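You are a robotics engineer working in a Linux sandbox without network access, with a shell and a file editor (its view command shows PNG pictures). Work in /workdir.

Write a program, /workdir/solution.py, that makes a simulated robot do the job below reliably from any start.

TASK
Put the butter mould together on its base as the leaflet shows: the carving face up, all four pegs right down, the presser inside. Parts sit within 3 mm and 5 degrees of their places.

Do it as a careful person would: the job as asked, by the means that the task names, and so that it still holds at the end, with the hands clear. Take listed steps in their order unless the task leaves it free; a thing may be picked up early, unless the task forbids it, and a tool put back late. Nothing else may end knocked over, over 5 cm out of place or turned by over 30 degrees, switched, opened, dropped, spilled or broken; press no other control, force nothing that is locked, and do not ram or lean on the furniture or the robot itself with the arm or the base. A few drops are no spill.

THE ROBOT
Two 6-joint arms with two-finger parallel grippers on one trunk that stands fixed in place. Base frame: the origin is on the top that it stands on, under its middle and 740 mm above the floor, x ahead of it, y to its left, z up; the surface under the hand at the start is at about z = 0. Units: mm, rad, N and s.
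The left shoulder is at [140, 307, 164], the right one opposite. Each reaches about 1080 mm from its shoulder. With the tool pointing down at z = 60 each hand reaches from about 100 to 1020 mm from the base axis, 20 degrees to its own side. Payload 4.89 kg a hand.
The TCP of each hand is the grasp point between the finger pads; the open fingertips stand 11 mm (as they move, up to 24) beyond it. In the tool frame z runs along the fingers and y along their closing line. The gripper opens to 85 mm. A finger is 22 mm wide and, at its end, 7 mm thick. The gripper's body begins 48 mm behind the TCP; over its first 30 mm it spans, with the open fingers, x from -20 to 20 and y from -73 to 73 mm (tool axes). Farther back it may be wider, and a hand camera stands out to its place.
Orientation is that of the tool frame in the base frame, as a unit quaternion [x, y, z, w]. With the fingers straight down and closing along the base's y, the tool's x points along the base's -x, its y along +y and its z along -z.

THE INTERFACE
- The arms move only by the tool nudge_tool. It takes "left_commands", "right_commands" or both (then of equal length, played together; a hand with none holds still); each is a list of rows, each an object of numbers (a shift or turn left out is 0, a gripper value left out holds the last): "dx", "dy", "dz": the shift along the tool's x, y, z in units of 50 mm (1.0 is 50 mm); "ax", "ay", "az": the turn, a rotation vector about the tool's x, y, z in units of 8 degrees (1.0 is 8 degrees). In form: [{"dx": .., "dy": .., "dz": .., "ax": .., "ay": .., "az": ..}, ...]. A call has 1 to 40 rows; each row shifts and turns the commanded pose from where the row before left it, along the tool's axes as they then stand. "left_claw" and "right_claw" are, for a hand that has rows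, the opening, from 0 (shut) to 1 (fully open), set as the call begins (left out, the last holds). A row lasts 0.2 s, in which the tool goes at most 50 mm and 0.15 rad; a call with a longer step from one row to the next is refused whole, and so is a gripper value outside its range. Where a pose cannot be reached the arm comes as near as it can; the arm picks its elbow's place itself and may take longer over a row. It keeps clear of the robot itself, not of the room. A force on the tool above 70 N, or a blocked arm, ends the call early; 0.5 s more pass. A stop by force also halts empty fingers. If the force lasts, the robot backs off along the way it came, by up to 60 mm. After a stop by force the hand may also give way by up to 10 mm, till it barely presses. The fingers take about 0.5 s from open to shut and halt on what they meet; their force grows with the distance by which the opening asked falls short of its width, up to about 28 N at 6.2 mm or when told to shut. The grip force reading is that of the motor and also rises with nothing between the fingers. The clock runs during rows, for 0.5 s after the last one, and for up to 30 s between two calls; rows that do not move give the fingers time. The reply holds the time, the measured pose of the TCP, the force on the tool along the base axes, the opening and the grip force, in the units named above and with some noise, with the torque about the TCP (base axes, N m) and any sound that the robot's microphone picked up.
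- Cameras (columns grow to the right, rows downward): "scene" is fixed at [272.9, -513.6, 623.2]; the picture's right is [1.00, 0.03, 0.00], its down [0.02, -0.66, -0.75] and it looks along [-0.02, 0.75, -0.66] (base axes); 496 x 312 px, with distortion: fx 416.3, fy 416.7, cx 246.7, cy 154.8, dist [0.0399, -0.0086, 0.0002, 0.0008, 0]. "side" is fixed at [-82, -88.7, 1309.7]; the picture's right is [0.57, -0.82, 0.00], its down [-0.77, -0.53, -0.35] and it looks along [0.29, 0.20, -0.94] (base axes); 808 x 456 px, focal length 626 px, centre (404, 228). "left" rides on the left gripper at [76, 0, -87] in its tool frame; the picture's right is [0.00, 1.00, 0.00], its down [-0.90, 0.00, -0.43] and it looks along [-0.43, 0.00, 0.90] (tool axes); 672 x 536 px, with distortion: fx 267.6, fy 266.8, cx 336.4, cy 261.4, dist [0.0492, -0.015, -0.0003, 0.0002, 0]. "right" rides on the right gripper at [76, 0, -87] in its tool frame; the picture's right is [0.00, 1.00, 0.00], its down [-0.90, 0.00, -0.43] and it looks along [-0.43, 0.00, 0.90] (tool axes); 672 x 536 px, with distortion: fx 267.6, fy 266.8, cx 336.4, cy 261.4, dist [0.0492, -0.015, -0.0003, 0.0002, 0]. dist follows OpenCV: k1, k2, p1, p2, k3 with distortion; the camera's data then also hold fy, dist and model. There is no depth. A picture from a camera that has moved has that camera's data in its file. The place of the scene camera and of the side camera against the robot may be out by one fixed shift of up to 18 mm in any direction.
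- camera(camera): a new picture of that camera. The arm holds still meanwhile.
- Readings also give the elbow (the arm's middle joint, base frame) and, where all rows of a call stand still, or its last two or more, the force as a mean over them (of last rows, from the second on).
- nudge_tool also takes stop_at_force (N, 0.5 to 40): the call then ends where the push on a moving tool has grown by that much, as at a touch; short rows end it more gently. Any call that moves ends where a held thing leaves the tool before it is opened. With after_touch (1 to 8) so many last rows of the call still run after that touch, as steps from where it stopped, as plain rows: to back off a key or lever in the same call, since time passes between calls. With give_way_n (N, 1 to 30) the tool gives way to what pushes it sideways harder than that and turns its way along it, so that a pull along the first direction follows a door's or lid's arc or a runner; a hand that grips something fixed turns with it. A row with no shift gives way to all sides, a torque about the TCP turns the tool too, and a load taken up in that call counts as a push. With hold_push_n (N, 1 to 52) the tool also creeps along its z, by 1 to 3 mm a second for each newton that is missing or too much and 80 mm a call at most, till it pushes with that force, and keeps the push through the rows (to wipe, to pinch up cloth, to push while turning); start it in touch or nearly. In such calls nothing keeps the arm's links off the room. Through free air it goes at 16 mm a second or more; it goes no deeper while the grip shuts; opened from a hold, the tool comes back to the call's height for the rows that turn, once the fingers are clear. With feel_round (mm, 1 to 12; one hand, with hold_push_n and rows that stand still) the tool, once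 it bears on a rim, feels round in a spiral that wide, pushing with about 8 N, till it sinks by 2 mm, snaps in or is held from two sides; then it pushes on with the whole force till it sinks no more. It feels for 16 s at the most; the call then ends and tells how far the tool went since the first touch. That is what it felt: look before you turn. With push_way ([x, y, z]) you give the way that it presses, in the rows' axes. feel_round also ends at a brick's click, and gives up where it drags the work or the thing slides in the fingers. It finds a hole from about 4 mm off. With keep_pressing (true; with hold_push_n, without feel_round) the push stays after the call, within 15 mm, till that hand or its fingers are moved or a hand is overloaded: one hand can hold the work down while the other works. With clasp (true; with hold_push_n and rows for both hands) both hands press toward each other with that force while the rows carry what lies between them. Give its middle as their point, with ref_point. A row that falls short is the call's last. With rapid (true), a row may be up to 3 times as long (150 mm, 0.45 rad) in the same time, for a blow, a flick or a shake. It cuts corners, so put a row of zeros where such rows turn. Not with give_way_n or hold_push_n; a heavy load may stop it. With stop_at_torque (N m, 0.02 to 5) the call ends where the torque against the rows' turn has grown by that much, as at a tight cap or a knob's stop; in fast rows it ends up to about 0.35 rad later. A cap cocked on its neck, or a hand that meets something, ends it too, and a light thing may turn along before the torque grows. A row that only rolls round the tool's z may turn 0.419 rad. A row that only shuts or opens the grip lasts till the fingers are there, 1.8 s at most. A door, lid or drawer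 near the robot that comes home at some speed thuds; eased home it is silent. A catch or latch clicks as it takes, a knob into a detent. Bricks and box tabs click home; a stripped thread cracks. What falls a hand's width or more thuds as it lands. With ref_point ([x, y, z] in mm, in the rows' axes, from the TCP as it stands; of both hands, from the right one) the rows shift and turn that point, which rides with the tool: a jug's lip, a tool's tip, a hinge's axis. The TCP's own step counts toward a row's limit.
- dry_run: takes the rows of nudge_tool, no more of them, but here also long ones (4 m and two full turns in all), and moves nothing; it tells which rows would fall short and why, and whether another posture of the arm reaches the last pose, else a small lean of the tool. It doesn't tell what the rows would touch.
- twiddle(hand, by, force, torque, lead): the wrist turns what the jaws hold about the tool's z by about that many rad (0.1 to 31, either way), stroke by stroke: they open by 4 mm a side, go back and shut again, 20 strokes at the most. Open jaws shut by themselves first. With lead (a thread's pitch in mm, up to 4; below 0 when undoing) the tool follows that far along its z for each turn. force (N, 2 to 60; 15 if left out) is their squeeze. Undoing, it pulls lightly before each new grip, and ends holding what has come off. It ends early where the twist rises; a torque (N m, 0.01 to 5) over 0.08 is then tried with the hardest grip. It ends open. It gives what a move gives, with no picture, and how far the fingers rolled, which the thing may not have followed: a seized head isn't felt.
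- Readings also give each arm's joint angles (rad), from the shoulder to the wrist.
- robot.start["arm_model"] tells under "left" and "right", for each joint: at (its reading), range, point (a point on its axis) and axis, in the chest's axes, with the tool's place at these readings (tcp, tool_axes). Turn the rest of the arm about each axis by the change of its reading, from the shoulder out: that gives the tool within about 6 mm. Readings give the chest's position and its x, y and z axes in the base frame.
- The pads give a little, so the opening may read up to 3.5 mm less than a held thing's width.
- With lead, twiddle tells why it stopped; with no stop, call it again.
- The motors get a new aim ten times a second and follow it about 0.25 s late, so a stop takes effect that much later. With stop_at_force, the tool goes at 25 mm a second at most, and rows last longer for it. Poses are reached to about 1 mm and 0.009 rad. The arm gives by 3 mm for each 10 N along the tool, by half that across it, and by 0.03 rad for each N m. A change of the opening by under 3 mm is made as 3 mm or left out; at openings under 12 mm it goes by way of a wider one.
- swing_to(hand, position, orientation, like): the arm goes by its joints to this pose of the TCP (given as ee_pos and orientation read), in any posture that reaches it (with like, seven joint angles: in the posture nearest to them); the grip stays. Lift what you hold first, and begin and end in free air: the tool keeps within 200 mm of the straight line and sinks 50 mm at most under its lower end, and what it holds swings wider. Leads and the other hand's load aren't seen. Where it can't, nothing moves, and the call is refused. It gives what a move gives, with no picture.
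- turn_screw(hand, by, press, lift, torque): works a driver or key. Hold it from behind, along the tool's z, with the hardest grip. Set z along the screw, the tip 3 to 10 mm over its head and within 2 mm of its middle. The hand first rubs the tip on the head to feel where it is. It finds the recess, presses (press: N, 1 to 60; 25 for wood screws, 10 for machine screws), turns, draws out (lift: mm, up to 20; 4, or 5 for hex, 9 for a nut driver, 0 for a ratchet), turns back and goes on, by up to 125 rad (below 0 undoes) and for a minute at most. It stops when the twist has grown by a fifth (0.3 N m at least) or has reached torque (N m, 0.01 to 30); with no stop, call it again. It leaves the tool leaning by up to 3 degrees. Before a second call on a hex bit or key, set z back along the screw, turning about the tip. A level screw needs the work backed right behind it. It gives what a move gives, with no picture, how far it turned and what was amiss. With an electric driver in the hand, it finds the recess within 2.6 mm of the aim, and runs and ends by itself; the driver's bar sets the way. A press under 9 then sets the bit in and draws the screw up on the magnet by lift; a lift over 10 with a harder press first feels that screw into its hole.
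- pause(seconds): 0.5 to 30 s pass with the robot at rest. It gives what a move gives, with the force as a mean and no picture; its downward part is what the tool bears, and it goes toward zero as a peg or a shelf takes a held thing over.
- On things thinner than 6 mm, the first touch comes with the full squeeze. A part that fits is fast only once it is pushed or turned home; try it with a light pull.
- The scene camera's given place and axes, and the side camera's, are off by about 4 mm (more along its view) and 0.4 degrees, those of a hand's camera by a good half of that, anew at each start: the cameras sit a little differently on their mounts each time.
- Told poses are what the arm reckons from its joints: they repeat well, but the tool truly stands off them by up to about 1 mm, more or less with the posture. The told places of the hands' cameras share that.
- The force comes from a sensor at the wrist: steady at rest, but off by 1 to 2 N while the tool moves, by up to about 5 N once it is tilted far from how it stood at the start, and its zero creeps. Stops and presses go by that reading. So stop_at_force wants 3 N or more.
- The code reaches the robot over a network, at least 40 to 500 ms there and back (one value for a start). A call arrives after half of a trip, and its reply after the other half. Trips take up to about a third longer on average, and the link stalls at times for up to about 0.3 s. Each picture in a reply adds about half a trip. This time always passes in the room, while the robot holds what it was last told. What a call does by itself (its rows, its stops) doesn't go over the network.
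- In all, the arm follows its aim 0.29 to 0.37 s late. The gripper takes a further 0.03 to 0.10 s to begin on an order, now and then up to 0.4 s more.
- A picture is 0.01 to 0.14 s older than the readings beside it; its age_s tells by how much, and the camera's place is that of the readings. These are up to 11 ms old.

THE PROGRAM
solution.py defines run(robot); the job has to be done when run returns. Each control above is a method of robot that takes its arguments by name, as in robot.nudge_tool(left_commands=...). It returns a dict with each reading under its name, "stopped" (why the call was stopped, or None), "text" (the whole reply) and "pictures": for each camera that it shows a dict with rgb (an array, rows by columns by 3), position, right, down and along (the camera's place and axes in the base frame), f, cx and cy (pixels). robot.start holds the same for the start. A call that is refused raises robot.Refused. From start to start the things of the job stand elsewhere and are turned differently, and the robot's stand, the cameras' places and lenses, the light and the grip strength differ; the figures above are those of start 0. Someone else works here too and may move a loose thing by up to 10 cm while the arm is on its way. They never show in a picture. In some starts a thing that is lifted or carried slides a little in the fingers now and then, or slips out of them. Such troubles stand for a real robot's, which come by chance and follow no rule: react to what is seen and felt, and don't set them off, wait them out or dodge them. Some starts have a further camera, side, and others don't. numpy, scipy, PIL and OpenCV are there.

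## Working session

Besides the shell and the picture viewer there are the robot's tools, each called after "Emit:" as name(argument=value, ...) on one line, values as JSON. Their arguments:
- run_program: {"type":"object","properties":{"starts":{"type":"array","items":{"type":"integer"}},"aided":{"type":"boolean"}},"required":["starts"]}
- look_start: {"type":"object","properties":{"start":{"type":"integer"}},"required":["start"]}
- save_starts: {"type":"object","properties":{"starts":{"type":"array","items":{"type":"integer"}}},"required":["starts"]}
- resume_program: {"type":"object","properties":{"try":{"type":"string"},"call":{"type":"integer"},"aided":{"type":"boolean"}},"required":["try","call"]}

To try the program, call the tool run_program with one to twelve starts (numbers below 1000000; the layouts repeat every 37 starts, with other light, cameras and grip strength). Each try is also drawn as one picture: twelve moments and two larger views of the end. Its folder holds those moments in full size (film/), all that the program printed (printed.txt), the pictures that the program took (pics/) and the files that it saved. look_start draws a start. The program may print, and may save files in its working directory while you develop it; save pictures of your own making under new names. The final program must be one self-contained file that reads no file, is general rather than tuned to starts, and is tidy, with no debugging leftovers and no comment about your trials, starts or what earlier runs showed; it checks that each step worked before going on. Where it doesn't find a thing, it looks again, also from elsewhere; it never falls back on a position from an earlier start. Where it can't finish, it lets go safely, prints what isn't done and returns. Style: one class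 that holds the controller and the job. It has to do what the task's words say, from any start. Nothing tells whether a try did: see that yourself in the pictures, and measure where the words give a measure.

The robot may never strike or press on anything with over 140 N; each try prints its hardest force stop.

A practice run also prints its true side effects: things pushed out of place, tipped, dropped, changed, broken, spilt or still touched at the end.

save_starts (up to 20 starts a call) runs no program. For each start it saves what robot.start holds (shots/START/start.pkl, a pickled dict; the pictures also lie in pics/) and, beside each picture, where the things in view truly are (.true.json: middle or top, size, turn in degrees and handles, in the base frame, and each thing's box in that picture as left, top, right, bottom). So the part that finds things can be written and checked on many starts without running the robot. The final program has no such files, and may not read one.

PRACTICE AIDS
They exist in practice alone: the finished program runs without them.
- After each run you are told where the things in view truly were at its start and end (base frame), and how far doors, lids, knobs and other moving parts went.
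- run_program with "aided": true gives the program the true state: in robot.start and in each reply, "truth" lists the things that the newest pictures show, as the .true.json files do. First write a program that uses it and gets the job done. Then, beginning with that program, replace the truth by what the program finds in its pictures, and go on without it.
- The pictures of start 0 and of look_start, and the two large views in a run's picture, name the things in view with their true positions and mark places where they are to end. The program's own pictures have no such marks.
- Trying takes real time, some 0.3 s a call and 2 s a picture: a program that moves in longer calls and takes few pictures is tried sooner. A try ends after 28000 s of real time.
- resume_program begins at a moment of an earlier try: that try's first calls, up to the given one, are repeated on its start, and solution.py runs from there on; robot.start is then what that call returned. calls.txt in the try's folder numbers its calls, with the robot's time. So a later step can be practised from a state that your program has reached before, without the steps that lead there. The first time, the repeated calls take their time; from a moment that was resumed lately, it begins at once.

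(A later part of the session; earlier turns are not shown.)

```bash
cd /workdir && ls && ls runs | tail -15 && cat build.sh && cat dev/mkdrop.sh && wc -l src/*.py solution.py
```

```text
a.jpg
a.png
b.jpg
b.png
base.png
block.png
build.sh
cases
dev
end.png
lay.py
lay0.png
lay1.png
m0.jpg
m1.jpg
mont.py
pics
presser.png
runs
shots
side.png
solution.py
src
start0
tl.py
023_start15
023_start2
023_start22
023_start23
023_start27
023_start7
024_start2
025_start1
025_start10
025_start3
025_start4
025_start5
025_start6
025_start8
025_start9
#!/bin/bash
# usage: build.sh [hook]
cd /workdir
cat src/[a-e]_*.py > dev/core.py
cat src/[a-z]_*.py > dev/full.py
if [ -n "$1" ]; then cat dev/full.py dev/hook_$1.py > solution.py; else cp dev/full.py solution.py; fi
python -c "import ast;ast.parse(open('solution.py').read())"
python dev/lint.py dev/full.py
#!/bin/bash
# mkdrop.sh "[1,2,3,4]" spread
cd /workdir; (cat dev/hook_log.py; echo "DROP_AT, DROP_SPREAD = $1, $2"; cat dev/drop_part.py) > dev/hook_drop.py; ./build.sh drop
    89 src/a_geometry.py
   205 src/b_parts.py
   206 src/c_arms.py
   214 src/d_vision.py
   197 src/e_search.py
   154 src/e_zgrasps.py
   210 src/f_motion.py
   225 src/g_seeing.py
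   279 src/h_job.py
  1894 solution.py
  3673 total
```

```bash
cd /workdir && cat src/h_job.py
```

```text
    # Handling parts

    def clear_hands(self):
        """Frees an empty hand from whatever it is at, then lifts both to cruising height."""
        for hand in HANDS:
            near_other = body_gap(hand, self.joints(hand), self.joints(OTHER[hand]), self.balls(hand)) < -10
            low = bottom(placed(self.aim[hand], self.balls(hand))) < CRUISE_HEIGHT - 5
            if not self.load[hand] and (low or near_other):
                if self.opening(hand) > 2.5:
                    self.set_fingers(hand, self.opening(hand) + 4)
                self.go(hand, backed(self.aim[hand], HANDOVER_STAND_OFF if near_other else STAND_OFF), step=10)
        for hand in HANDS:
            self.rise(hand)

    def close_on(self, hand, part, grasp):
        """Goes the last stretch to a grasp by feel and shuts the fingers on the part."""
        goal = part.pose @ grasp.tool
        self.go(hand, backed(goal, STAND_OFF - 6))
        if not self.grope(hand, goal, 2.5):
            if gap_between(self.tool(hand), goal)[0] > 3:
                raise RuntimeError(f"the fingers met something at the {part.kind}")
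            self.go(hand, backed(self.aim[hand], 1.5))
        self.set_fingers(hand, 0)
        if not -4 < self.opening(hand) - grasp.width < 2.5:
            raise RuntimeError(f"the fingers missed the {part.kind}")
        offset = inv(self.tool(hand)) @ goal
        offset[1, 3] = 0
        part.grasp, part.grip, part.seat, part.tries = grasp, offset @ inv(grasp.tool), None, 0

    def take(self, hand, part, grasp):
        self.focus = middle(part)
        self.go_to(hand, lift_path(part.kind, part.pose, grasp) + reach_path(part.pose @ grasp.tool))
        self.set_fingers(hand, grasp.width + FINGER_ROOM)
        view = self.look(hand)
        self.check_neighbours(view, part)
        self.measure(view, part)
        self.go(hand, backed(part.pose @ grasp.tool, STAND_OFF))
        self.measure(self.look(hand), part)
        self.close_on(hand, part, grasp)
        self.load[hand] = part
        self.measure_load(hand, GRIPPED, [])
        self.go(hand, *lift_path(part.kind, part.pose, Record(tool=inv(part.grip), width=grasp.width))[1:])

    def hover(self, hand, pose):
        """Carries the load to cruising height over this pose; gives the tool's way down from there."""
        part = self.load[hand]
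        self.focus = pose[:3, 3]
        path = lift_path(part.kind, pose, part.grasp)
        self.go_to(hand, reach_path(path[0]) + path)
        return path[::-1]

    def let_go(self, hand):
        """Opens the fingers and backs them off; gives a picture from there."""
        part, self.load[hand] = self.load[hand], None
        part.pose = self.tool(hand) @ part.grip
        self.set_fingers(hand, part.grasp.width + 7)
        self.go(hand, backed(self.aim[hand], STAND_OFF), step=10)
        return self.look(hand)

    def sight(self, hand, seat, touched=False):
        """Measures the load and the mould in one picture. Gives the pose at which the part is
        to end, and how far above that its highest corner is."""
        part = self.load[hand]
        view = self.measure_load(hand, HELD, SLIDES + TURNS if touched and part.kind != "peg" else SLIDES)
        self.measure(view, self.base)
        self.check_neighbours(view, part)
        target = self.base.pose @ seat
        height = misfit(part.kind, target, part.pose)[1]
        if part.kind == "peg" and height > 30:
            boards = [board for board in self.seated() if board.kind == "side board"]
            board = min(boards, key=lambda board: gap_between(board.pose, target)[0])
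            fit = fit_thing([view], board.kind, board.pose, self.standing(board),
                            spreads=SEATED / [2, 2, 4, 6, 6, 3], reaches=NARROW)
            holes = carry(fit.pose if fit.agreement > 0.4 else board.pose, grid((63, -63), [0], [BOARD_HEIGHT]))
            target[:2, 3] = holes[norm(holes - target[:3, 3], axis=1).argmin(), :2]
        return target, height

    def enter(self, hand, target, height, inward):
        """One try at feeding the load into its place from this height; it ends where the way down is blocked.
        Each try leads with another corner and slides farther; with a peg it aims farther out on a spiral."""
        part = self.load[hand]
        corner = np.array([(-1) ** part.tries, inward or (-1) ** (part.tries // 2)])
        stretch = min(1 + part.tries / 5, 2)
        spiral = 0.4 * np.sqrt(max(part.tries - 1, 0)) * (part.kind == "peg")
        shift = spiral * np.array([np.cos(2.4 * part.tries), np.sin(2.4 * part.tries)])
        part.tries += 1
        points = np.array([*ENTRIES[part.kind], HOME], float)
        points = points[max(0, np.sum(points[:, 2] > height + 4) - 1):]
        for (x, y, z, pitch, roll), before in zip(points, [height, *points[:, 2]]):
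            lean = np.radians((-corner[1] * roll, corner[0] * pitch, 0))
            goal = target @ make_pose((*(stretch * corner * (x, y) + shift), z), lean) @ inv(part.grip)
            if not self.grope(hand, goal, 2.5 if abs(z - before) > 10 else 1.0) and z < before:
                return

    def put(self, hand, place):
        """Seats the load in this place on the base."""
        part, seat = self.load[hand], inv(self.base.pose) @ place
        self.hover(hand, place)
        target = self.sight(hand, seat)[0]
        self.go(hand, raised(target, ENTRIES[part.kind][0][2] + 12) @ inv(part.grip), step=15)
        inward = np.sign(inv(seat)[1, 3]) if part.kind.endswith("board") else 0
        for attempt in range(TRIES):
            target, height = self.sight(hand, seat, attempt > 0)
            if height < KINDS[part.kind].slack * (1 + part.tries / 30):
                break
            self.enter(hand, target, height, inward)
        else:
            raise RuntimeError(f"the {part.kind} doesn't go into its place")
        if part.kind == "end board":
            self.go(hand, self.aim[hand] @ part.grip @ flat_pose(0, -0.5 * inward, 0.3) @ inv(part.grip))
        view = self.let_go(hand)
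        part.seat = seat
        self.move_base(self.base.pose)
        self.measure(view, self.base)
        fit = self.refit([view], part)
        if fit.agreement > 0.5:
            part.pose = fit.pose
            self.note_seat(part)
        if part.seat is None or fit.agreement < 0.55:
            raise RuntimeError(f"the {part.kind} isn't seen to sit right")
        self.check_neighbours(view, part)
        self.rise(hand)

    def set_down(self, hand, pose):
        part = self.load[hand]
        self.hover(hand, pose)
        self.measure_load(hand)
        self.go(hand, raised(pose, 15) @ inv(part.grip), step=15)
        self.grope(hand, raised(pose, -5) @ inv(part.grip), 1.0, 3.5)
        view = self.let_go(hand)
        part.pose = pose
        self.measure(view, part)
        self.rise(hand)

    def hand_over(self, giver, grasp, pose):
        part, taker = self.load[giver], OTHER[giver]
        self.focus = pose[:3, 3]
        self.go_to(giver, [pose @ part.grasp.tool])
        self.set_fingers(taker, grasp.width + HANDOVER_ROOM)
        self.go_to(taker, [backed(pose @ grasp.tool, HANDOVER_STAND_OFF)])
        self.measure_load(giver)
        width = part.grasp.width
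        self.close_on(taker, part, grasp)
        self.load = {taker: part, giver: None}
        self.set_fingers(giver, width + HANDOVER_ROOM)
        self.go(giver, backed(self.aim[giver], HANDOVER_STAND_OFF), step=15)
        self.measure_load(taker, GRIPPED)

    # The job

    def free_spots(self, part):
        """Roomy places on the table, the ones nearest to the base first."""
        spots = grid(np.arange(180, 381, 50), np.arange(-250, 301, 50), [20])
        gaps = np.minimum(box_distance(spots, self.obstacles(part)[1:]), 110)
        costs = norm(spots - self.base.pose[:3, 3], axis=1) - 10 * gaps
        return [spots[i, :2] for i in np.argsort(costs)[:6] if gaps[i] > min(80, gaps.max() - 1)]

    def plan_move(self, part, pose, places):
        """The hand and grasp with which a part gets from this pose straight to one of the places, or None."""
        room = self.room(part)
        return best_take(part.kind, pose, room, lambda hand, grasp, start, limit:
                         best_leave(hand, part.kind, grasp, start, places, room, limit))

    def plan_handover(self, part):
        room, spots = self.room(part), self.free_spots(part)
        return best_take(part.kind, part.pose, room,
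                         lambda hand, grasp, _, limit: best_handover(hand, part.kind, grasp, spots, room, limit))

    def plan_removal(self, part):
        return best_take(part.kind, part.pose, self.room(part), lambda *_: Record(cost=0))

    def relays(self, part):
        """Upright poses on the table from which a part can be taken to its place."""
        if 0 not in KINDS[part.kind].rolls:
            return []
        poses = [flat_pose(*spot, 0, yaw) for spot in self.free_spots(part) for yaw in np.arange(4) * np.pi / 4]
        places = self.free_seats(part.kind, part)
        return list(itertools.islice((pose for pose in poses if self.plan_move(part, pose, places)), 6))

    def in_the_way(self, kind):
        """The parts that have to come off the mould before one of this kind goes on, the highest first."""
        recess = [(self.base.pose @ pose, half) for pose, half in [box(72, 47, 300)]]
        parts = [part for part in self.standing() if part.kind in ORDER
                 and (part.seat is None or part.kind == "side board" and kind in ORDER[:2])
                 and box_distance(part_balls(part.kind, part.pose)[:, :3], recess).min() < 3]
        return sorted(parts, key=lambda part: -middle(part)[2])

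    def fetch(self, kind):
        """Picks up a part of this kind, or one that is in its way, so that it can be seated, stood up
        elsewhere, handed over or at least laid down on a freer spot."""
        wanted = self.in_the_way(kind) or sorted(
            (part for part in self.standing() if part.kind == kind and part.seat is None),
            key=lambda part: gap_between(part.pose, self.base.pose)[0])
        for part in wanted:
            plan = (self.plan_move(part, part.pose, self.free_seats(kind) if part.kind == kind else [])
                    or self.plan_move(part, part.pose, self.relays(part))
                    or part.kind == kind and self.plan_handover(part) or self.plan_removal(part))
            if plan:
                return self.take(plan.hand, part, plan.grasp)
        self.focus = middle(wanted[0]) if wanted else None
        raise RuntimeError(f"the {wanted[0].kind} can't be reached" if wanted else f"no {kind} is in sight")

    def deliver(self, hand, kind):
        """Seats the load if it is next and the grasp allows it; else stands it up or hands it over."""
        part, room = self.load[hand], self.room()

        def leave(places):
            return best_leave(hand, part.kind, part.grasp, self.joints(hand), places, room)

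        if part.kind == kind and (plan := leave(self.free_seats(kind))):
            self.put(hand, plan.pose)
        elif plan := leave(self.relays(part)):
            self.set_down(hand, plan.pose)
        elif part.kind == kind and (plan := best_handover(hand, kind, part.grasp, self.free_spots(part), room)):
            self.hand_over(hand, plan.grasp, plan.pose)
        else:
            self.lay_down(hand)

    def lay_down(self, hand):
        """Lowers the load, however it is held, till it touches the table at a free spot, and lets go of it."""
        part = self.load[hand]
        level = np.array(self.aim[hand])
        level[:2, 3] = 0
        for spot, yaw in itertools.product(self.free_spots(part), np.arange(4) * np.pi / 2):
            top = flat_pose(*spot, 0, yaw) @ level
            low = raised(top, -bottom(placed(top, self.balls(hand))))
            if self.travel(hand, [low, raised(low, CRUISE_HEIGHT)]):
                break
        self.grope(hand, raised(self.aim[hand], -bottom(placed(self.aim[hand], self.balls(hand))) - 5), 3)
        self.let_go(hand)
        self.focus = middle(part)
        raise RuntimeError(f"the {part.kind} had to be put down")

    def undone(self):
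        """The kinds of which parts aren't in their places yet, in the leaflet's order."""
        return [kind for kind in ORDER if any(part.kind == kind and part.seat is None for part in self.things)]

    def build(self):
        troubles, doubtful, inspected = 0, True, False
        for _ in range(MOST_STEPS):
            holders = [hand for hand in HANDS if self.load[hand]]
            try:
                if doubtful:
                    self.review()
                    doubtful, inspected = False, not self.undone()
                elif holders:
                    self.deliver(holders[0], self.undone()[0])
                elif self.undone():
                    self.fetch(self.undone()[0])
                elif inspected:
                    break
                else:
                    self.focus, doubtful = middle(self.base), True
            except (RuntimeError, self.robot.Refused) as trouble:
                print(trouble)
                troubles, doubtful = troubles + 1, True
                if troubles > MOST_TROUBLES:
                    break

    def finish(self):
        """Puts down what is still held, moves the arms out of the way and reports."""
        for action, hand in itertools.product(("clear", "lay", "park"), HANDS):
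            try:
                if action == "clear":
                    self.clear_hands()
                elif action == "lay" and self.load[hand]:
                    self.lay_down(hand)
                elif action == "park" and not self.load[hand]:
                    self.park(hand)
            except (RuntimeError, self.robot.Refused) as trouble:
                print(trouble)
        print("Not in place: " + ", ".join(self.undone()) if self.undone() else "The mould is put together.")


def run(robot):
    builder = MouldBuilder(robot)
    builder.build()
    builder.finish()
```

```bash
cd /workdir && cat src/f_motion.py src/g_seeing.py
```

```text
# ---------------------------------------------------------------------------------------------
# The controller and the job

THINGS = ["base", "peg block", "presser", "plate"] + 2 * ["side board"] + 2 * ["end board"] + 4 * ["peg"]
ORDER = ["plate", "end board", "side board", "peg", "presser"]
TABLE, BACK_WALL, UNSEEN = box(2000, 2000, (-50, 0)), box((690, 900), 2000, 2000), box((440, 900), 2000, (0, 275))
# Views of the whole table for the right hand: x, y, z, yaw and pitch in degrees
TOUR = [(340, -380, 350, 90, 0), (330, -100, 350, 90, 10), (480, -150, 350, 170, -15),
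        (230, -120, 350, 20, 0), (330, -330, 350, 0, 10), (200, -60, 380, 150, 5)]
# A part goes in with one corner first, which is then slid against the rim before the rest follows.
# Its waypoints: x and y toward that corner, height above the seat, pitch and roll in degrees.
ENTRIES = {
    "plate": [(-1.5, -1.5, 11, 1.9, 3.5), (-1.5, -1.5, 5.6, 1.9, 3.5), (1, 1, 5.6, 1.9, 3.5), (0.6, 0.6, 1.5, 0, 0)],
    "end board": [(-1.8, -1.8, 14, 0, 0), (-1.8, -1.8, 8, 3, 0), (-1.8, 0.7, 8, 3, 0), (-1.8, 0.7, 4.5, 3, 0),
                  (1.4, 0.7, 4.5, 3, 0), (1, 0.7, 1.5, 0, 0)],
    "side board": [(-1.5, -1.8, 35, 3, 0), (-1.5, -1.8, 27.5, 3, 0), (1.2, -1.8, 27.5, 3, 0), (0.6, -1.8, 22, 0, 0),
                   (0, -1.8, 8, 0, 0), (0, 0.3, 8, 0, 0), (0, 0.3, 1.5, 0, 0)],
    "peg": [(0, 0, 68, 0, 0), (0, 0, 43, 0, 0), (0, 0, 15, 0, 0)],
    "presser": [(-1.5, -1.5, 53, 1.9, 3.5), (-1.5, -1.5, 46.6, 1.9, 3.5), (1, 1, 46.6, 1.9, 3.5),
                (0.6, 0.6, 42, 0, 0), (0, 0, 36, 0, 0)],
}
HOME = (0, 0, -3.5, 0, 0)
# Spreads, about the tool's axes, of a part that was just gripped and of one that stayed put in the fingers
GRIPPED, HELD = np.array([0.7, 0.4, 0.3, 0.01, 0.01, 0.005]), np.array([0.2, 0.2, 0.3, 0.005, 0.006, 0.005])
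# A held part slides by its weight, and it turns between the pads only where it meets something.
SLIDES = [(flat_pose(0, 0, drop), HELD * [1, 1, 10, 1, 0.7, 1]) for drop in np.arange(-5, 13, 2.5)]
TURNS = [(make_pose(turn=(0, sign * angle, 0)), HELD * [1.5, 1, 1.5, 1, 8, 1])
         for angle in (0.03, 0.08, 0.14, 0.2) for sign in SIGNS]
SEEN, SURE = 0.6, 0.78
TRIES, MOST_STEPS, MOST_TROUBLES = 9, 120, 24


class MouldBuilder:
    def __init__(self, robot):
        self.robot = robot
        self.state = robot.start
        self.aim = {hand: self.tool(hand) for hand in HANDS}
        self.mount = {hand: CAMERA_MOUNT.copy() for hand in HANDS}
        self.camera_bias = {
            hand: robot.start["pictures"][hand]["position"] - (self.tool(hand) @ CAMERA_MOUNT)[:3, 3]
            for hand in HANDS}
        self.calibrated = False
        self.load = {hand: None for hand in HANDS}
        # A thing's pose is None while it is missing; its seat is its pose on the base once it is in place.
        self.things = [Record(kind=kind, pose=None, seat=None) for kind in THINGS]
        self.base, self.block = self.things[:2]
        self.leaflet = None
        # The map's cells without wooden things that have no part in the job
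        self.uncluttered = 1
        links = arm_body("left", self.joints("left"))[1][0]
        self.wall = max(NEAREST_WALL, (links[:, :, 1].max(1) + LINK_RADII).max() + 20)
        self.focus = None
        self.reviews = 0
        self.caution = 0

    # Readings

    def tool(self, hand):
        turn = Rotation.from_quat(self.state[hand + "_orientation"]).as_rotvec()
        return make_pose(self.state[hand + "_ee_pos"], turn)

    def joints(self, hand):
        return np.delete(self.state[hand + "_joint angles"], 2)

    def opening(self, hand):
        return float(np.clip(self.state[hand + "_width"], 0, FULL_OPENING))

    def balls(self, hand):
        """The hand as it is now, with what it holds, in the tool frame."""
        load = self.load[hand]
        own = hand_balls(self.opening(hand))
        return own if load is None else np.vstack([own, part_balls(load.kind, load.grip)])

    def standing(self, *left_out):
        """The things whose places are known and that no hand holds."""
        return [thing for thing in self.things
                if thing.pose is not None and not any(thing is other for other in (*left_out, *self.load.values()))]

    def obstacles(self, *left_out):
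        room = [TABLE, BACK_WALL, BRACKET, box(2000, (self.wall, 2000), 2000)]
        return room + solid_of(self.standing(*left_out)) + (solid_of([self.leaflet]) if self.leaflet else [UNSEEN])

    def room(self, *left_out):
        """What a plan has to respect."""
        return Record(boxes=self.obstacles(*left_out),
                      leeway={hand: leeway(hand, self.joints(hand), self.obstacles()) for hand in HANDS})

    def look(self, hand):
        picture = self.robot.camera(camera=hand)["pictures"][hand]
        axes = Rotation.from_matrix(np.c_[picture["right"], picture["down"], picture["along"]])
        told = make_pose(picture["position"] - self.camera_bias[hand], axes.as_rotvec())
        tool = told @ inv(CAMERA_MOUNT)
        return prepare(Record(
            hand=hand, tool=tool, camera=tool @ self.mount[hand], rgb=np.asarray(picture["rgb"]),
            focal=np.array([picture["f"], picture.get("fy", picture["f"])]),
            centre=np.array([picture["cx"], picture["cy"]]) - 0.5, dist=picture.get("dist", np.zeros(5)),
            opening=self.opening(hand), joints={h: self.joints(h) for h in HANDS}))

    # Moving

    def lead(self, hand, poses, opening=None, **options):
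        """Leads the tool through the poses, a row for each; tells whether it got to the last."""
        if opening is not None:
            options[hand + "_claw"] = float(np.clip(opening / FULL_OPENING, 0, 1))
        for first in range(0, len(poses), 40):
            start, batch = self.aim[hand], poses[first:first + 40]
            # After a fast move the arm may need a rest to catch up with its aim.
            for rows in rows_along(start, batch), rows_along(start, 4 * [start]):
                self.state = self.robot.nudge_tool(**{hand + "_commands": rows}, **options)
                reached, stopped = self.tool(hand), self.state["stopped"] or ""
                length, angle = gap_between(batch[-1], reached)
                arrived = not stopped and length < 8 and angle < 0.04
                if arrived or stopped:
                    break
            self.aim[hand] = batch[-1] if arrived else reached
            if "on the row's line" in stopped:
                passed = [pose for a, b in zip([start, *batch], batch) for pose in straight(a, b, 0.2)]
                self.aim[hand] = min(passed, key=lambda pose: norm((pose - reached)[:3, 3]))
            self.check_loads()
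            if not arrived:
                return False
        return True

    def check_loads(self):
        for hand, part in self.load.items():
            if part is not None and self.opening(hand) < max(2.5, part.grasp.width - 6):
                self.focus = self.tool(hand)[:3, 3]
                self.load[hand] = part.pose = None
                raise RuntimeError(f"the {part.kind} slipped out of the {hand} hand")

    def glide(self, hand, poses):
        """Moves through free air, rests, and checks the reckoned aim against the readings."""
        if not self.lead(hand, poses + 2 * poses[-1:]):
            self.caution = min(self.caution + 10, 40)
            raise RuntimeError(f"the {hand} arm was stopped on its way")
        strayed = gap_between(self.aim[hand], self.tool(hand))[0] > 2.5
        self.aim[hand] = blend(self.aim[hand], self.tool(hand), 1.0 if strayed else 0.15)

    def go(self, hand, *goals, step=20.0):
        self.glide(hand, [pose for a, b in zip([self.aim[hand], *goals], goals) for pose in straight(a, b, step)])

    def grope(self, hand, goal, step, force=5.0):
        """A slow, straight move that ends at a touch; tells whether the way was free.
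        It makes up for what the arm has missed sideways so far."""
        self.aim[hand] = raised(self.tool(hand), self.aim[hand][2, 3] - self.tool(hand)[2, 3])
        return self.lead(hand, straight(self.aim[hand], goal, step), stop_at_force=force)

    def set_fingers(self, hand, opening):
        self.lead(hand, [self.aim[hand]] * 4, opening)

    def rise(self, hand):
        lacking = CRUISE_HEIGHT - bottom(placed(self.aim[hand], self.balls(hand)))
        if lacking > 2:
            self.go(hand, raised(self.aim[hand], lacking), step=15)

    def follow(self, hand, way):
        """Moves along joint waypoints in rows that are as long as is allowed."""
        poses = [self.aim[hand]]
        for a, b in zip(way, way[1:]):
            joints = joint_line(a, b, 10.0)
            tools, kept = arm_body(hand, joints)[0], 0
            for i in range(1, len(tools)):
                length, angle = gap_between(poses[-1], tools[i])
                if length > 36 or angle > 0.1 or np.abs(joints[i] - joints[kept]).max() > 0.12 or i == len(tools) - 1:
                    poses += straight(poses[-1], tools[i], 49)
                    kept = i
            poses.append(poses[-1])
        self.glide(hand, poses[1:])

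    def way_to(self, hand, goal, other_joints):
        """A way for the arm that stays at cruising height and clear of everything."""
        balls, boxes = self.balls(hand), self.obstacles()

        def spare(joints):
            gap, lowest = room_gap(hand, joints, balls, boxes)
            body = body_gap(hand, joints, other_joints, balls) - self.caution
            return np.min([body, gap - TRAVEL_GAP, lowest - CRUISE_HEIGHT + 5], axis=0)

        return find_way(self.joints(hand), goal, spare)

    def park(self, hand):
        ways = (self.way_to(hand, joints, self.joints(OTHER[hand])) for joints in self.room().leeway[hand].parks)
        way = next(filter(None, ways), None)
        if way:
            self.follow(hand, way)

    def travel(self, hand, path):
        """Brings the tool to the last pose of a path; tells whether there was a way.
        The other arm, if it is empty, first makes room for the whole path."""
        other, balls, room = OTHER[hand], self.balls(hand), self.room()
        needed = np.array([solve_arm(hand, pose) for pose in path])
        if np.isnan(needed).any() or room_gap(hand, needed[-1], balls, room.boxes)[0] < 0:
            return False
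        rests = [self.joints(other), *([] if self.load[other] else room.leeway[other].parks)]
        gaps = np.array([body_gap(hand, needed, rest, balls).min() for rest in rests])
        for index in np.argsort(-np.minimum(gaps, 10 + self.caution), kind="stable")[:np.sum(gaps > -2)]:
            aside = self.way_to(other, rests[index], self.joints(hand)) if index else []
            way = None if aside is None else self.way_to(hand, needed[-1], rests[index])
            if way:
                if aside:
                    self.follow(other, aside)
                self.follow(hand, way)
                return True
        return False

    def go_to(self, hand, path):
        if not self.travel(hand, path):
            raise RuntimeError(f"the {hand} arm finds no way")

    # Finding and measuring

    def seated(self):
        return [thing for thing in self.things if thing.seat is not None]

    def free_seats(self, kind, *left_out):
        """The places on the base that still wait for a part of this kind."""
        taken = [part.pose for part in self.standing(*left_out) if part.kind == kind and part.seat is not None]
        places = [self.base.pose @ seat for seat in seats(kind)] if kind in ORDER else []
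        return [place for place in places if all(gap_between(place, pose)[0] > 15 for pose in taken)]

    def pegged(self, part):
        """Whether a seated part is locked in by a peg, so that it can't have left its place."""
        return part.seat is not None and part.kind in ORDER[:3] and any(
            peg.kind == "peg" and gap_between(peg.pose, part.pose)[0] < 80 for peg in self.seated())

    def note_seat(self, part):
        """Decides by its measured pose whether a part sits in one of its places."""
        pegged, part.seat = self.pegged(part), None
        for place in self.free_seats(part.kind, part):
            beside, above, lean = misfit(part.kind, place, part.pose)
            if pegged or beside < 3 and above < KINDS[part.kind].slack + 1 and lean < 0.07:
                part.seat = inv(self.base.pose) @ part.pose

    def move_base(self, pose):
        self.base.pose = pose
        for part in self.seated():
            part.pose = pose @ part.seat

    def refit(self, views, thing):
        """Fits a thing where it is thought to be, and a little farther along its length."""
        others, spreads = self.standing(thing), STANDING if thing.seat is None else SEATED
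        fit = fit_thing(views, thing.kind, thing.pose, others, spreads=spreads)
        if thing.kind == "peg":
            shifts = [] if thing.seat is None else [(0, 0, 5), (0, 0, 10)]
        else:
            shifts = [] if fit.agreement > 0.7 else [(0, 0, 0), (10, 0, 0), (-10, 0, 0)]
        return better_fit(fit, [fit_thing(views, thing.kind, thing.pose @ make_pose(shift), others,
                                          spreads=spreads, reaches=COARSE) for shift in shifts])

    def measure(self, view, thing):
        """Updates a thing's pose from a picture, which has to show it where it was expected."""
        self.focus = middle(thing)
        fit = self.refit([view], thing)
        if fit.agreement < 0.45 or gap_between(fit.pose, thing.pose)[0] > 8:
            raise RuntimeError(f"the {thing.kind} isn't where it was")
        thing.pose = fit.pose
        self.move_base(self.base.pose)

    def check_neighbours(self, view, part):
        """Makes sure that the things near a part are where they were; the knuckles hide the lowest rows."""
        view = Record(**{**vars(view), "free": view.free * (np.arange(len(view.free)) < 370)[:, None]})
        for thing in self.standing(part):
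            if thing.kind != "peg" and not self.pegged(thing) and gap_between(thing.pose, part.pose)[0] < 220:
                fit = fit_thing([view], thing.kind, thing.pose, self.standing(thing))
                if fit.count > 60 and fit.agreement < 0.3:
                    self.focus = middle(thing)
                    raise RuntimeError(f"the {thing.kind} isn't where it was")

    def measure_load(self, hand, spreads=HELD, changes=SLIDES):
        """Takes a picture, updates from it how the part lies in the fingers, and gives the rest of the picture."""
        part, view = self.load[hand], self.look(hand)
        pads = view.tool @ make_pose((0, 0, 12), (0, np.arctan2(-view.tool[2, 0], -view.tool[2, 2]), 0))

        def fit_from(change, spreads, reaches):
            return fit_thing([view], part.kind, pads @ change @ inv(pads) @ view.tool @ part.grip, self.standing(),
                             spreads=spreads, reaches=reaches, pivot=pads)

        fit = better_fit(fit_from(np.eye(4), spreads, NARROW), [fit_from(*change, FINE) for change in changes])
        if fit.agreement > 0.45:
            part.grip = inv(view.tool) @ fit.pose
        part.pose = view.tool @ part.grip
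        for pose, half in solid_of([part]):
            blank(view, view.free, carry(pose, half * grid(SIGNS, SIGNS, SIGNS)))
        return view

    def viewers(self):
        """The hands that can go and look: one that holds something has to stay over the table, so it goes itself."""
        return [hand for hand in HANDS if self.load[hand]] or HANDS

    def look_about(self, hand):
        return self.measure_load(hand) if self.load[hand] else self.look(hand)

    def tour(self):
        """Pictures of the whole table."""
        views = []
        for hand in self.viewers():
            if not self.load[hand]:
                self.set_fingers(hand, FULL_OPENING)
            self.park(OTHER[hand])
            side = MIRROR[hand][1]
            for x, y, z, yaw, pitch in TOUR:
                self.travel(hand, [tool_down(x, side * y, z, side * np.radians(yaw), np.radians(pitch))])
                views.append(self.look_about(hand))
        return views

    def look_round(self, place):
        """Pictures of a place from all sides, other ones each time, with the fingers beside it."""
        views = []
        for yaw in np.arange(6) * np.pi / 3 + 0.4 * self.reviews % 1:
            hands = sorted(self.viewers(), key=lambda hand: norm(self.tool(hand)[:3, 3] - place))
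            for height, hand in itertools.product((210, 330), hands):
                if self.travel(hand, [flat_pose(*place[:2], 0, yaw) @ tool_down(20, 0.7 * height, height)]):
                    views.append(self.look_about(hand))
                    break
        return views

    def confirm(self, views, thing):
        """Updates a thing from the pictures; false if they ought to show it there and don't."""
        if thing.pose is None:
            return False
        fit = self.refit(views, thing)
        if fit.count > 100 and fit.agreement > SEEN:
            thing.pose = fit.pose
            self.note_seat(thing)
        plain = fit.count > 300 and thing.seat is None and thing.kind != "peg"
        return fit.count <= 100 or self.pegged(thing) or fit.agreement > (SEEN if plain else 0.4)

    def find_base(self, views, wood):
        if not self.confirm(views, self.base):
            pose, earlier = likely_poses(wood, "base", np.eye(4), 1)[0][1], self.base.pose
            if earlier is not None:
                pose = min((pose @ turn for turn in alike("base")), key=lambda pose: gap_between(pose, earlier)[1])
            riders = [Record(kind=part.kind, pose=pose @ part.seat) for part in self.seated()]
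            fit = fit_thing(views, "base", pose, riders, reaches=COARSE, mounts=None if self.calibrated else self.mount)
            if fit.agreement < 0.5:
                raise RuntimeError("the base isn't in sight")
            self.base.pose = fit.pose
        self.move_base(self.base.pose)

    def register(self, views):
        """Evens out the arms' small errors between pictures that show the base well."""
        for view in views:
            fit = fit_thing([view], "base", self.base.pose, self.standing(self.base), spreads=SEATED / STEADY)
            if fit.count > 150 and fit.agreement > SEEN:
                view.camera = self.base.pose @ inv(fit.pose) @ view.camera

    def guesses(self, views, wood, kind, place):
        """Sets of scored poses in which a thing may be, the likelier ones first, each with how to fit them."""
        if kind == "peg" and self.block.pose is not None:
            holes = [self.block.pose @ hole for hole in BLOCK_HOLES]
            others = [thing.pose for thing in self.standing() if thing.kind == kind]
            yield [(0.8, hole) for hole in holes if all(gap_between(hole, pose)[0] > 10 for pose in others)], {}
        for roll in KINDS[kind].rolls:
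            yield likely_poses(wood, kind, resting(kind, (np.radians(roll), 0, 0)), 4), {}
        yield [(0.8, pose) for pose in self.free_seats(kind)], dict(spreads=SEATED)
        if place is not None and kind in ORDER:
            poses = tumbled_poses(views, kind, place, self.standing(), self.leaflet)
            yield [(0.7, pose) for pose in poses], dict(spreads=LEANING, reaches=COARSE)

    def search(self, views, wood, kind, place):
        """The best fit for a missing thing of this kind."""
        best = Record(agreement=0, merit=-np.inf, pose=None)
        for poses, options in self.guesses(views, wood, kind, place):
            for score, pose in poses:
                fit = fit_thing(views, kind, pose, self.standing(), **options)
                fit.merit = fit.agreement + score / 2
                best = max(best, fit, key=lambda fit: fit.merit)
            if best.agreement > (SEEN if kind == "peg" else SURE):
                break
        if kind == "plate":
            faces = [best.pose, best.pose @ make_pose((0, 0, KINDS[kind].height), (np.pi, 0, 0))]
            carved = [fit_thing(views, "carving", pose, [*self.standing(), Record(kind=kind, pose=backed(pose, 1))],
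                                spreads=SEATED / 10, reaches=NARROW).agreement for pose in faces]
            best.pose = faces[np.argmax(carved if max(carved) > 0.35 else [-pose[2, 2] for pose in faces])]
        return best

    def take_stock(self, views, place=None):
        """Checks the known things against pictures of the table or of a place, and searches for the
        missing ones. Gives the likeliest place of one that isn't found, else None."""
        wood, hints = wood_map(views, self.leaflet) * self.uncluttered, []
        self.find_base(views, wood)
        if place is not None:
            self.register(views)
        for thing in self.standing(self.base):
            if not self.confirm(views, thing):
                thing.pose = thing.seat = None
        erase(wood, self.standing())
        missing = [thing for thing in self.things if thing.pose is None]
        # A thing that is found may be what hid another, so each find earns the others a new search.
        while missing:
            thing = missing.pop(0)
            fit = self.search(views, wood, thing.kind, place)
            if fit.agreement > (0.5 if thing.kind == "peg" else SEEN):
                thing.pose = fit.pose
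                self.note_seat(thing)
                erase(wood, [thing])
                missing, hints = missing + [other for other, _ in hints], []
            else:
                hints.append((thing, middle(fit)))
        if not hints and not self.calibrated:
            self.uncluttered = cv2.erode(np.float32(wood[0] < 0.3), None)
        return hints[0][1] if hints else None

    def survey(self):
        """Takes stock of the whole table; the first time, that also tells how the cameras sit on the hands."""
        if self.leaflet is None:
            for hand in HANDS:
                self.go(hand, raised(self.aim[hand], max(5, TOUR[0][2] - self.aim[hand][2, 3])), step=40)
        views = self.tour()
        if self.leaflet is None or self.viewers() == HANDS:
            self.leaflet, self.wall = find_leaflet(views), max(self.wall, find_wall(views))
        hint = self.take_stock(views)
        if not self.calibrated:
            for thing, fit in zip(self.standing(), fit_things(views, self.standing(), [], mounts=self.mount)):
                thing.pose = fit.pose
            self.calibrated = True
        return hint

    def inspect(self, place):
        """Takes stock round a place; tells whether all things are known then."""
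        views = self.look_round(place)
        return len(views) >= 3 and self.take_stock(views, place) is None

    def review(self):
        """Gets the hands clear and looks till all things are found: round the focus, over the whole table,
        round the likeliest place of a missing thing, and round the mould."""
        self.clear_hands()
        self.reviews += 1
        place, self.focus = self.focus, None
        if place is None or not self.inspect(place):
            hint = self.survey()
            if hint is not None and not self.inspect(hint):
                self.inspect(middle(self.base))
```

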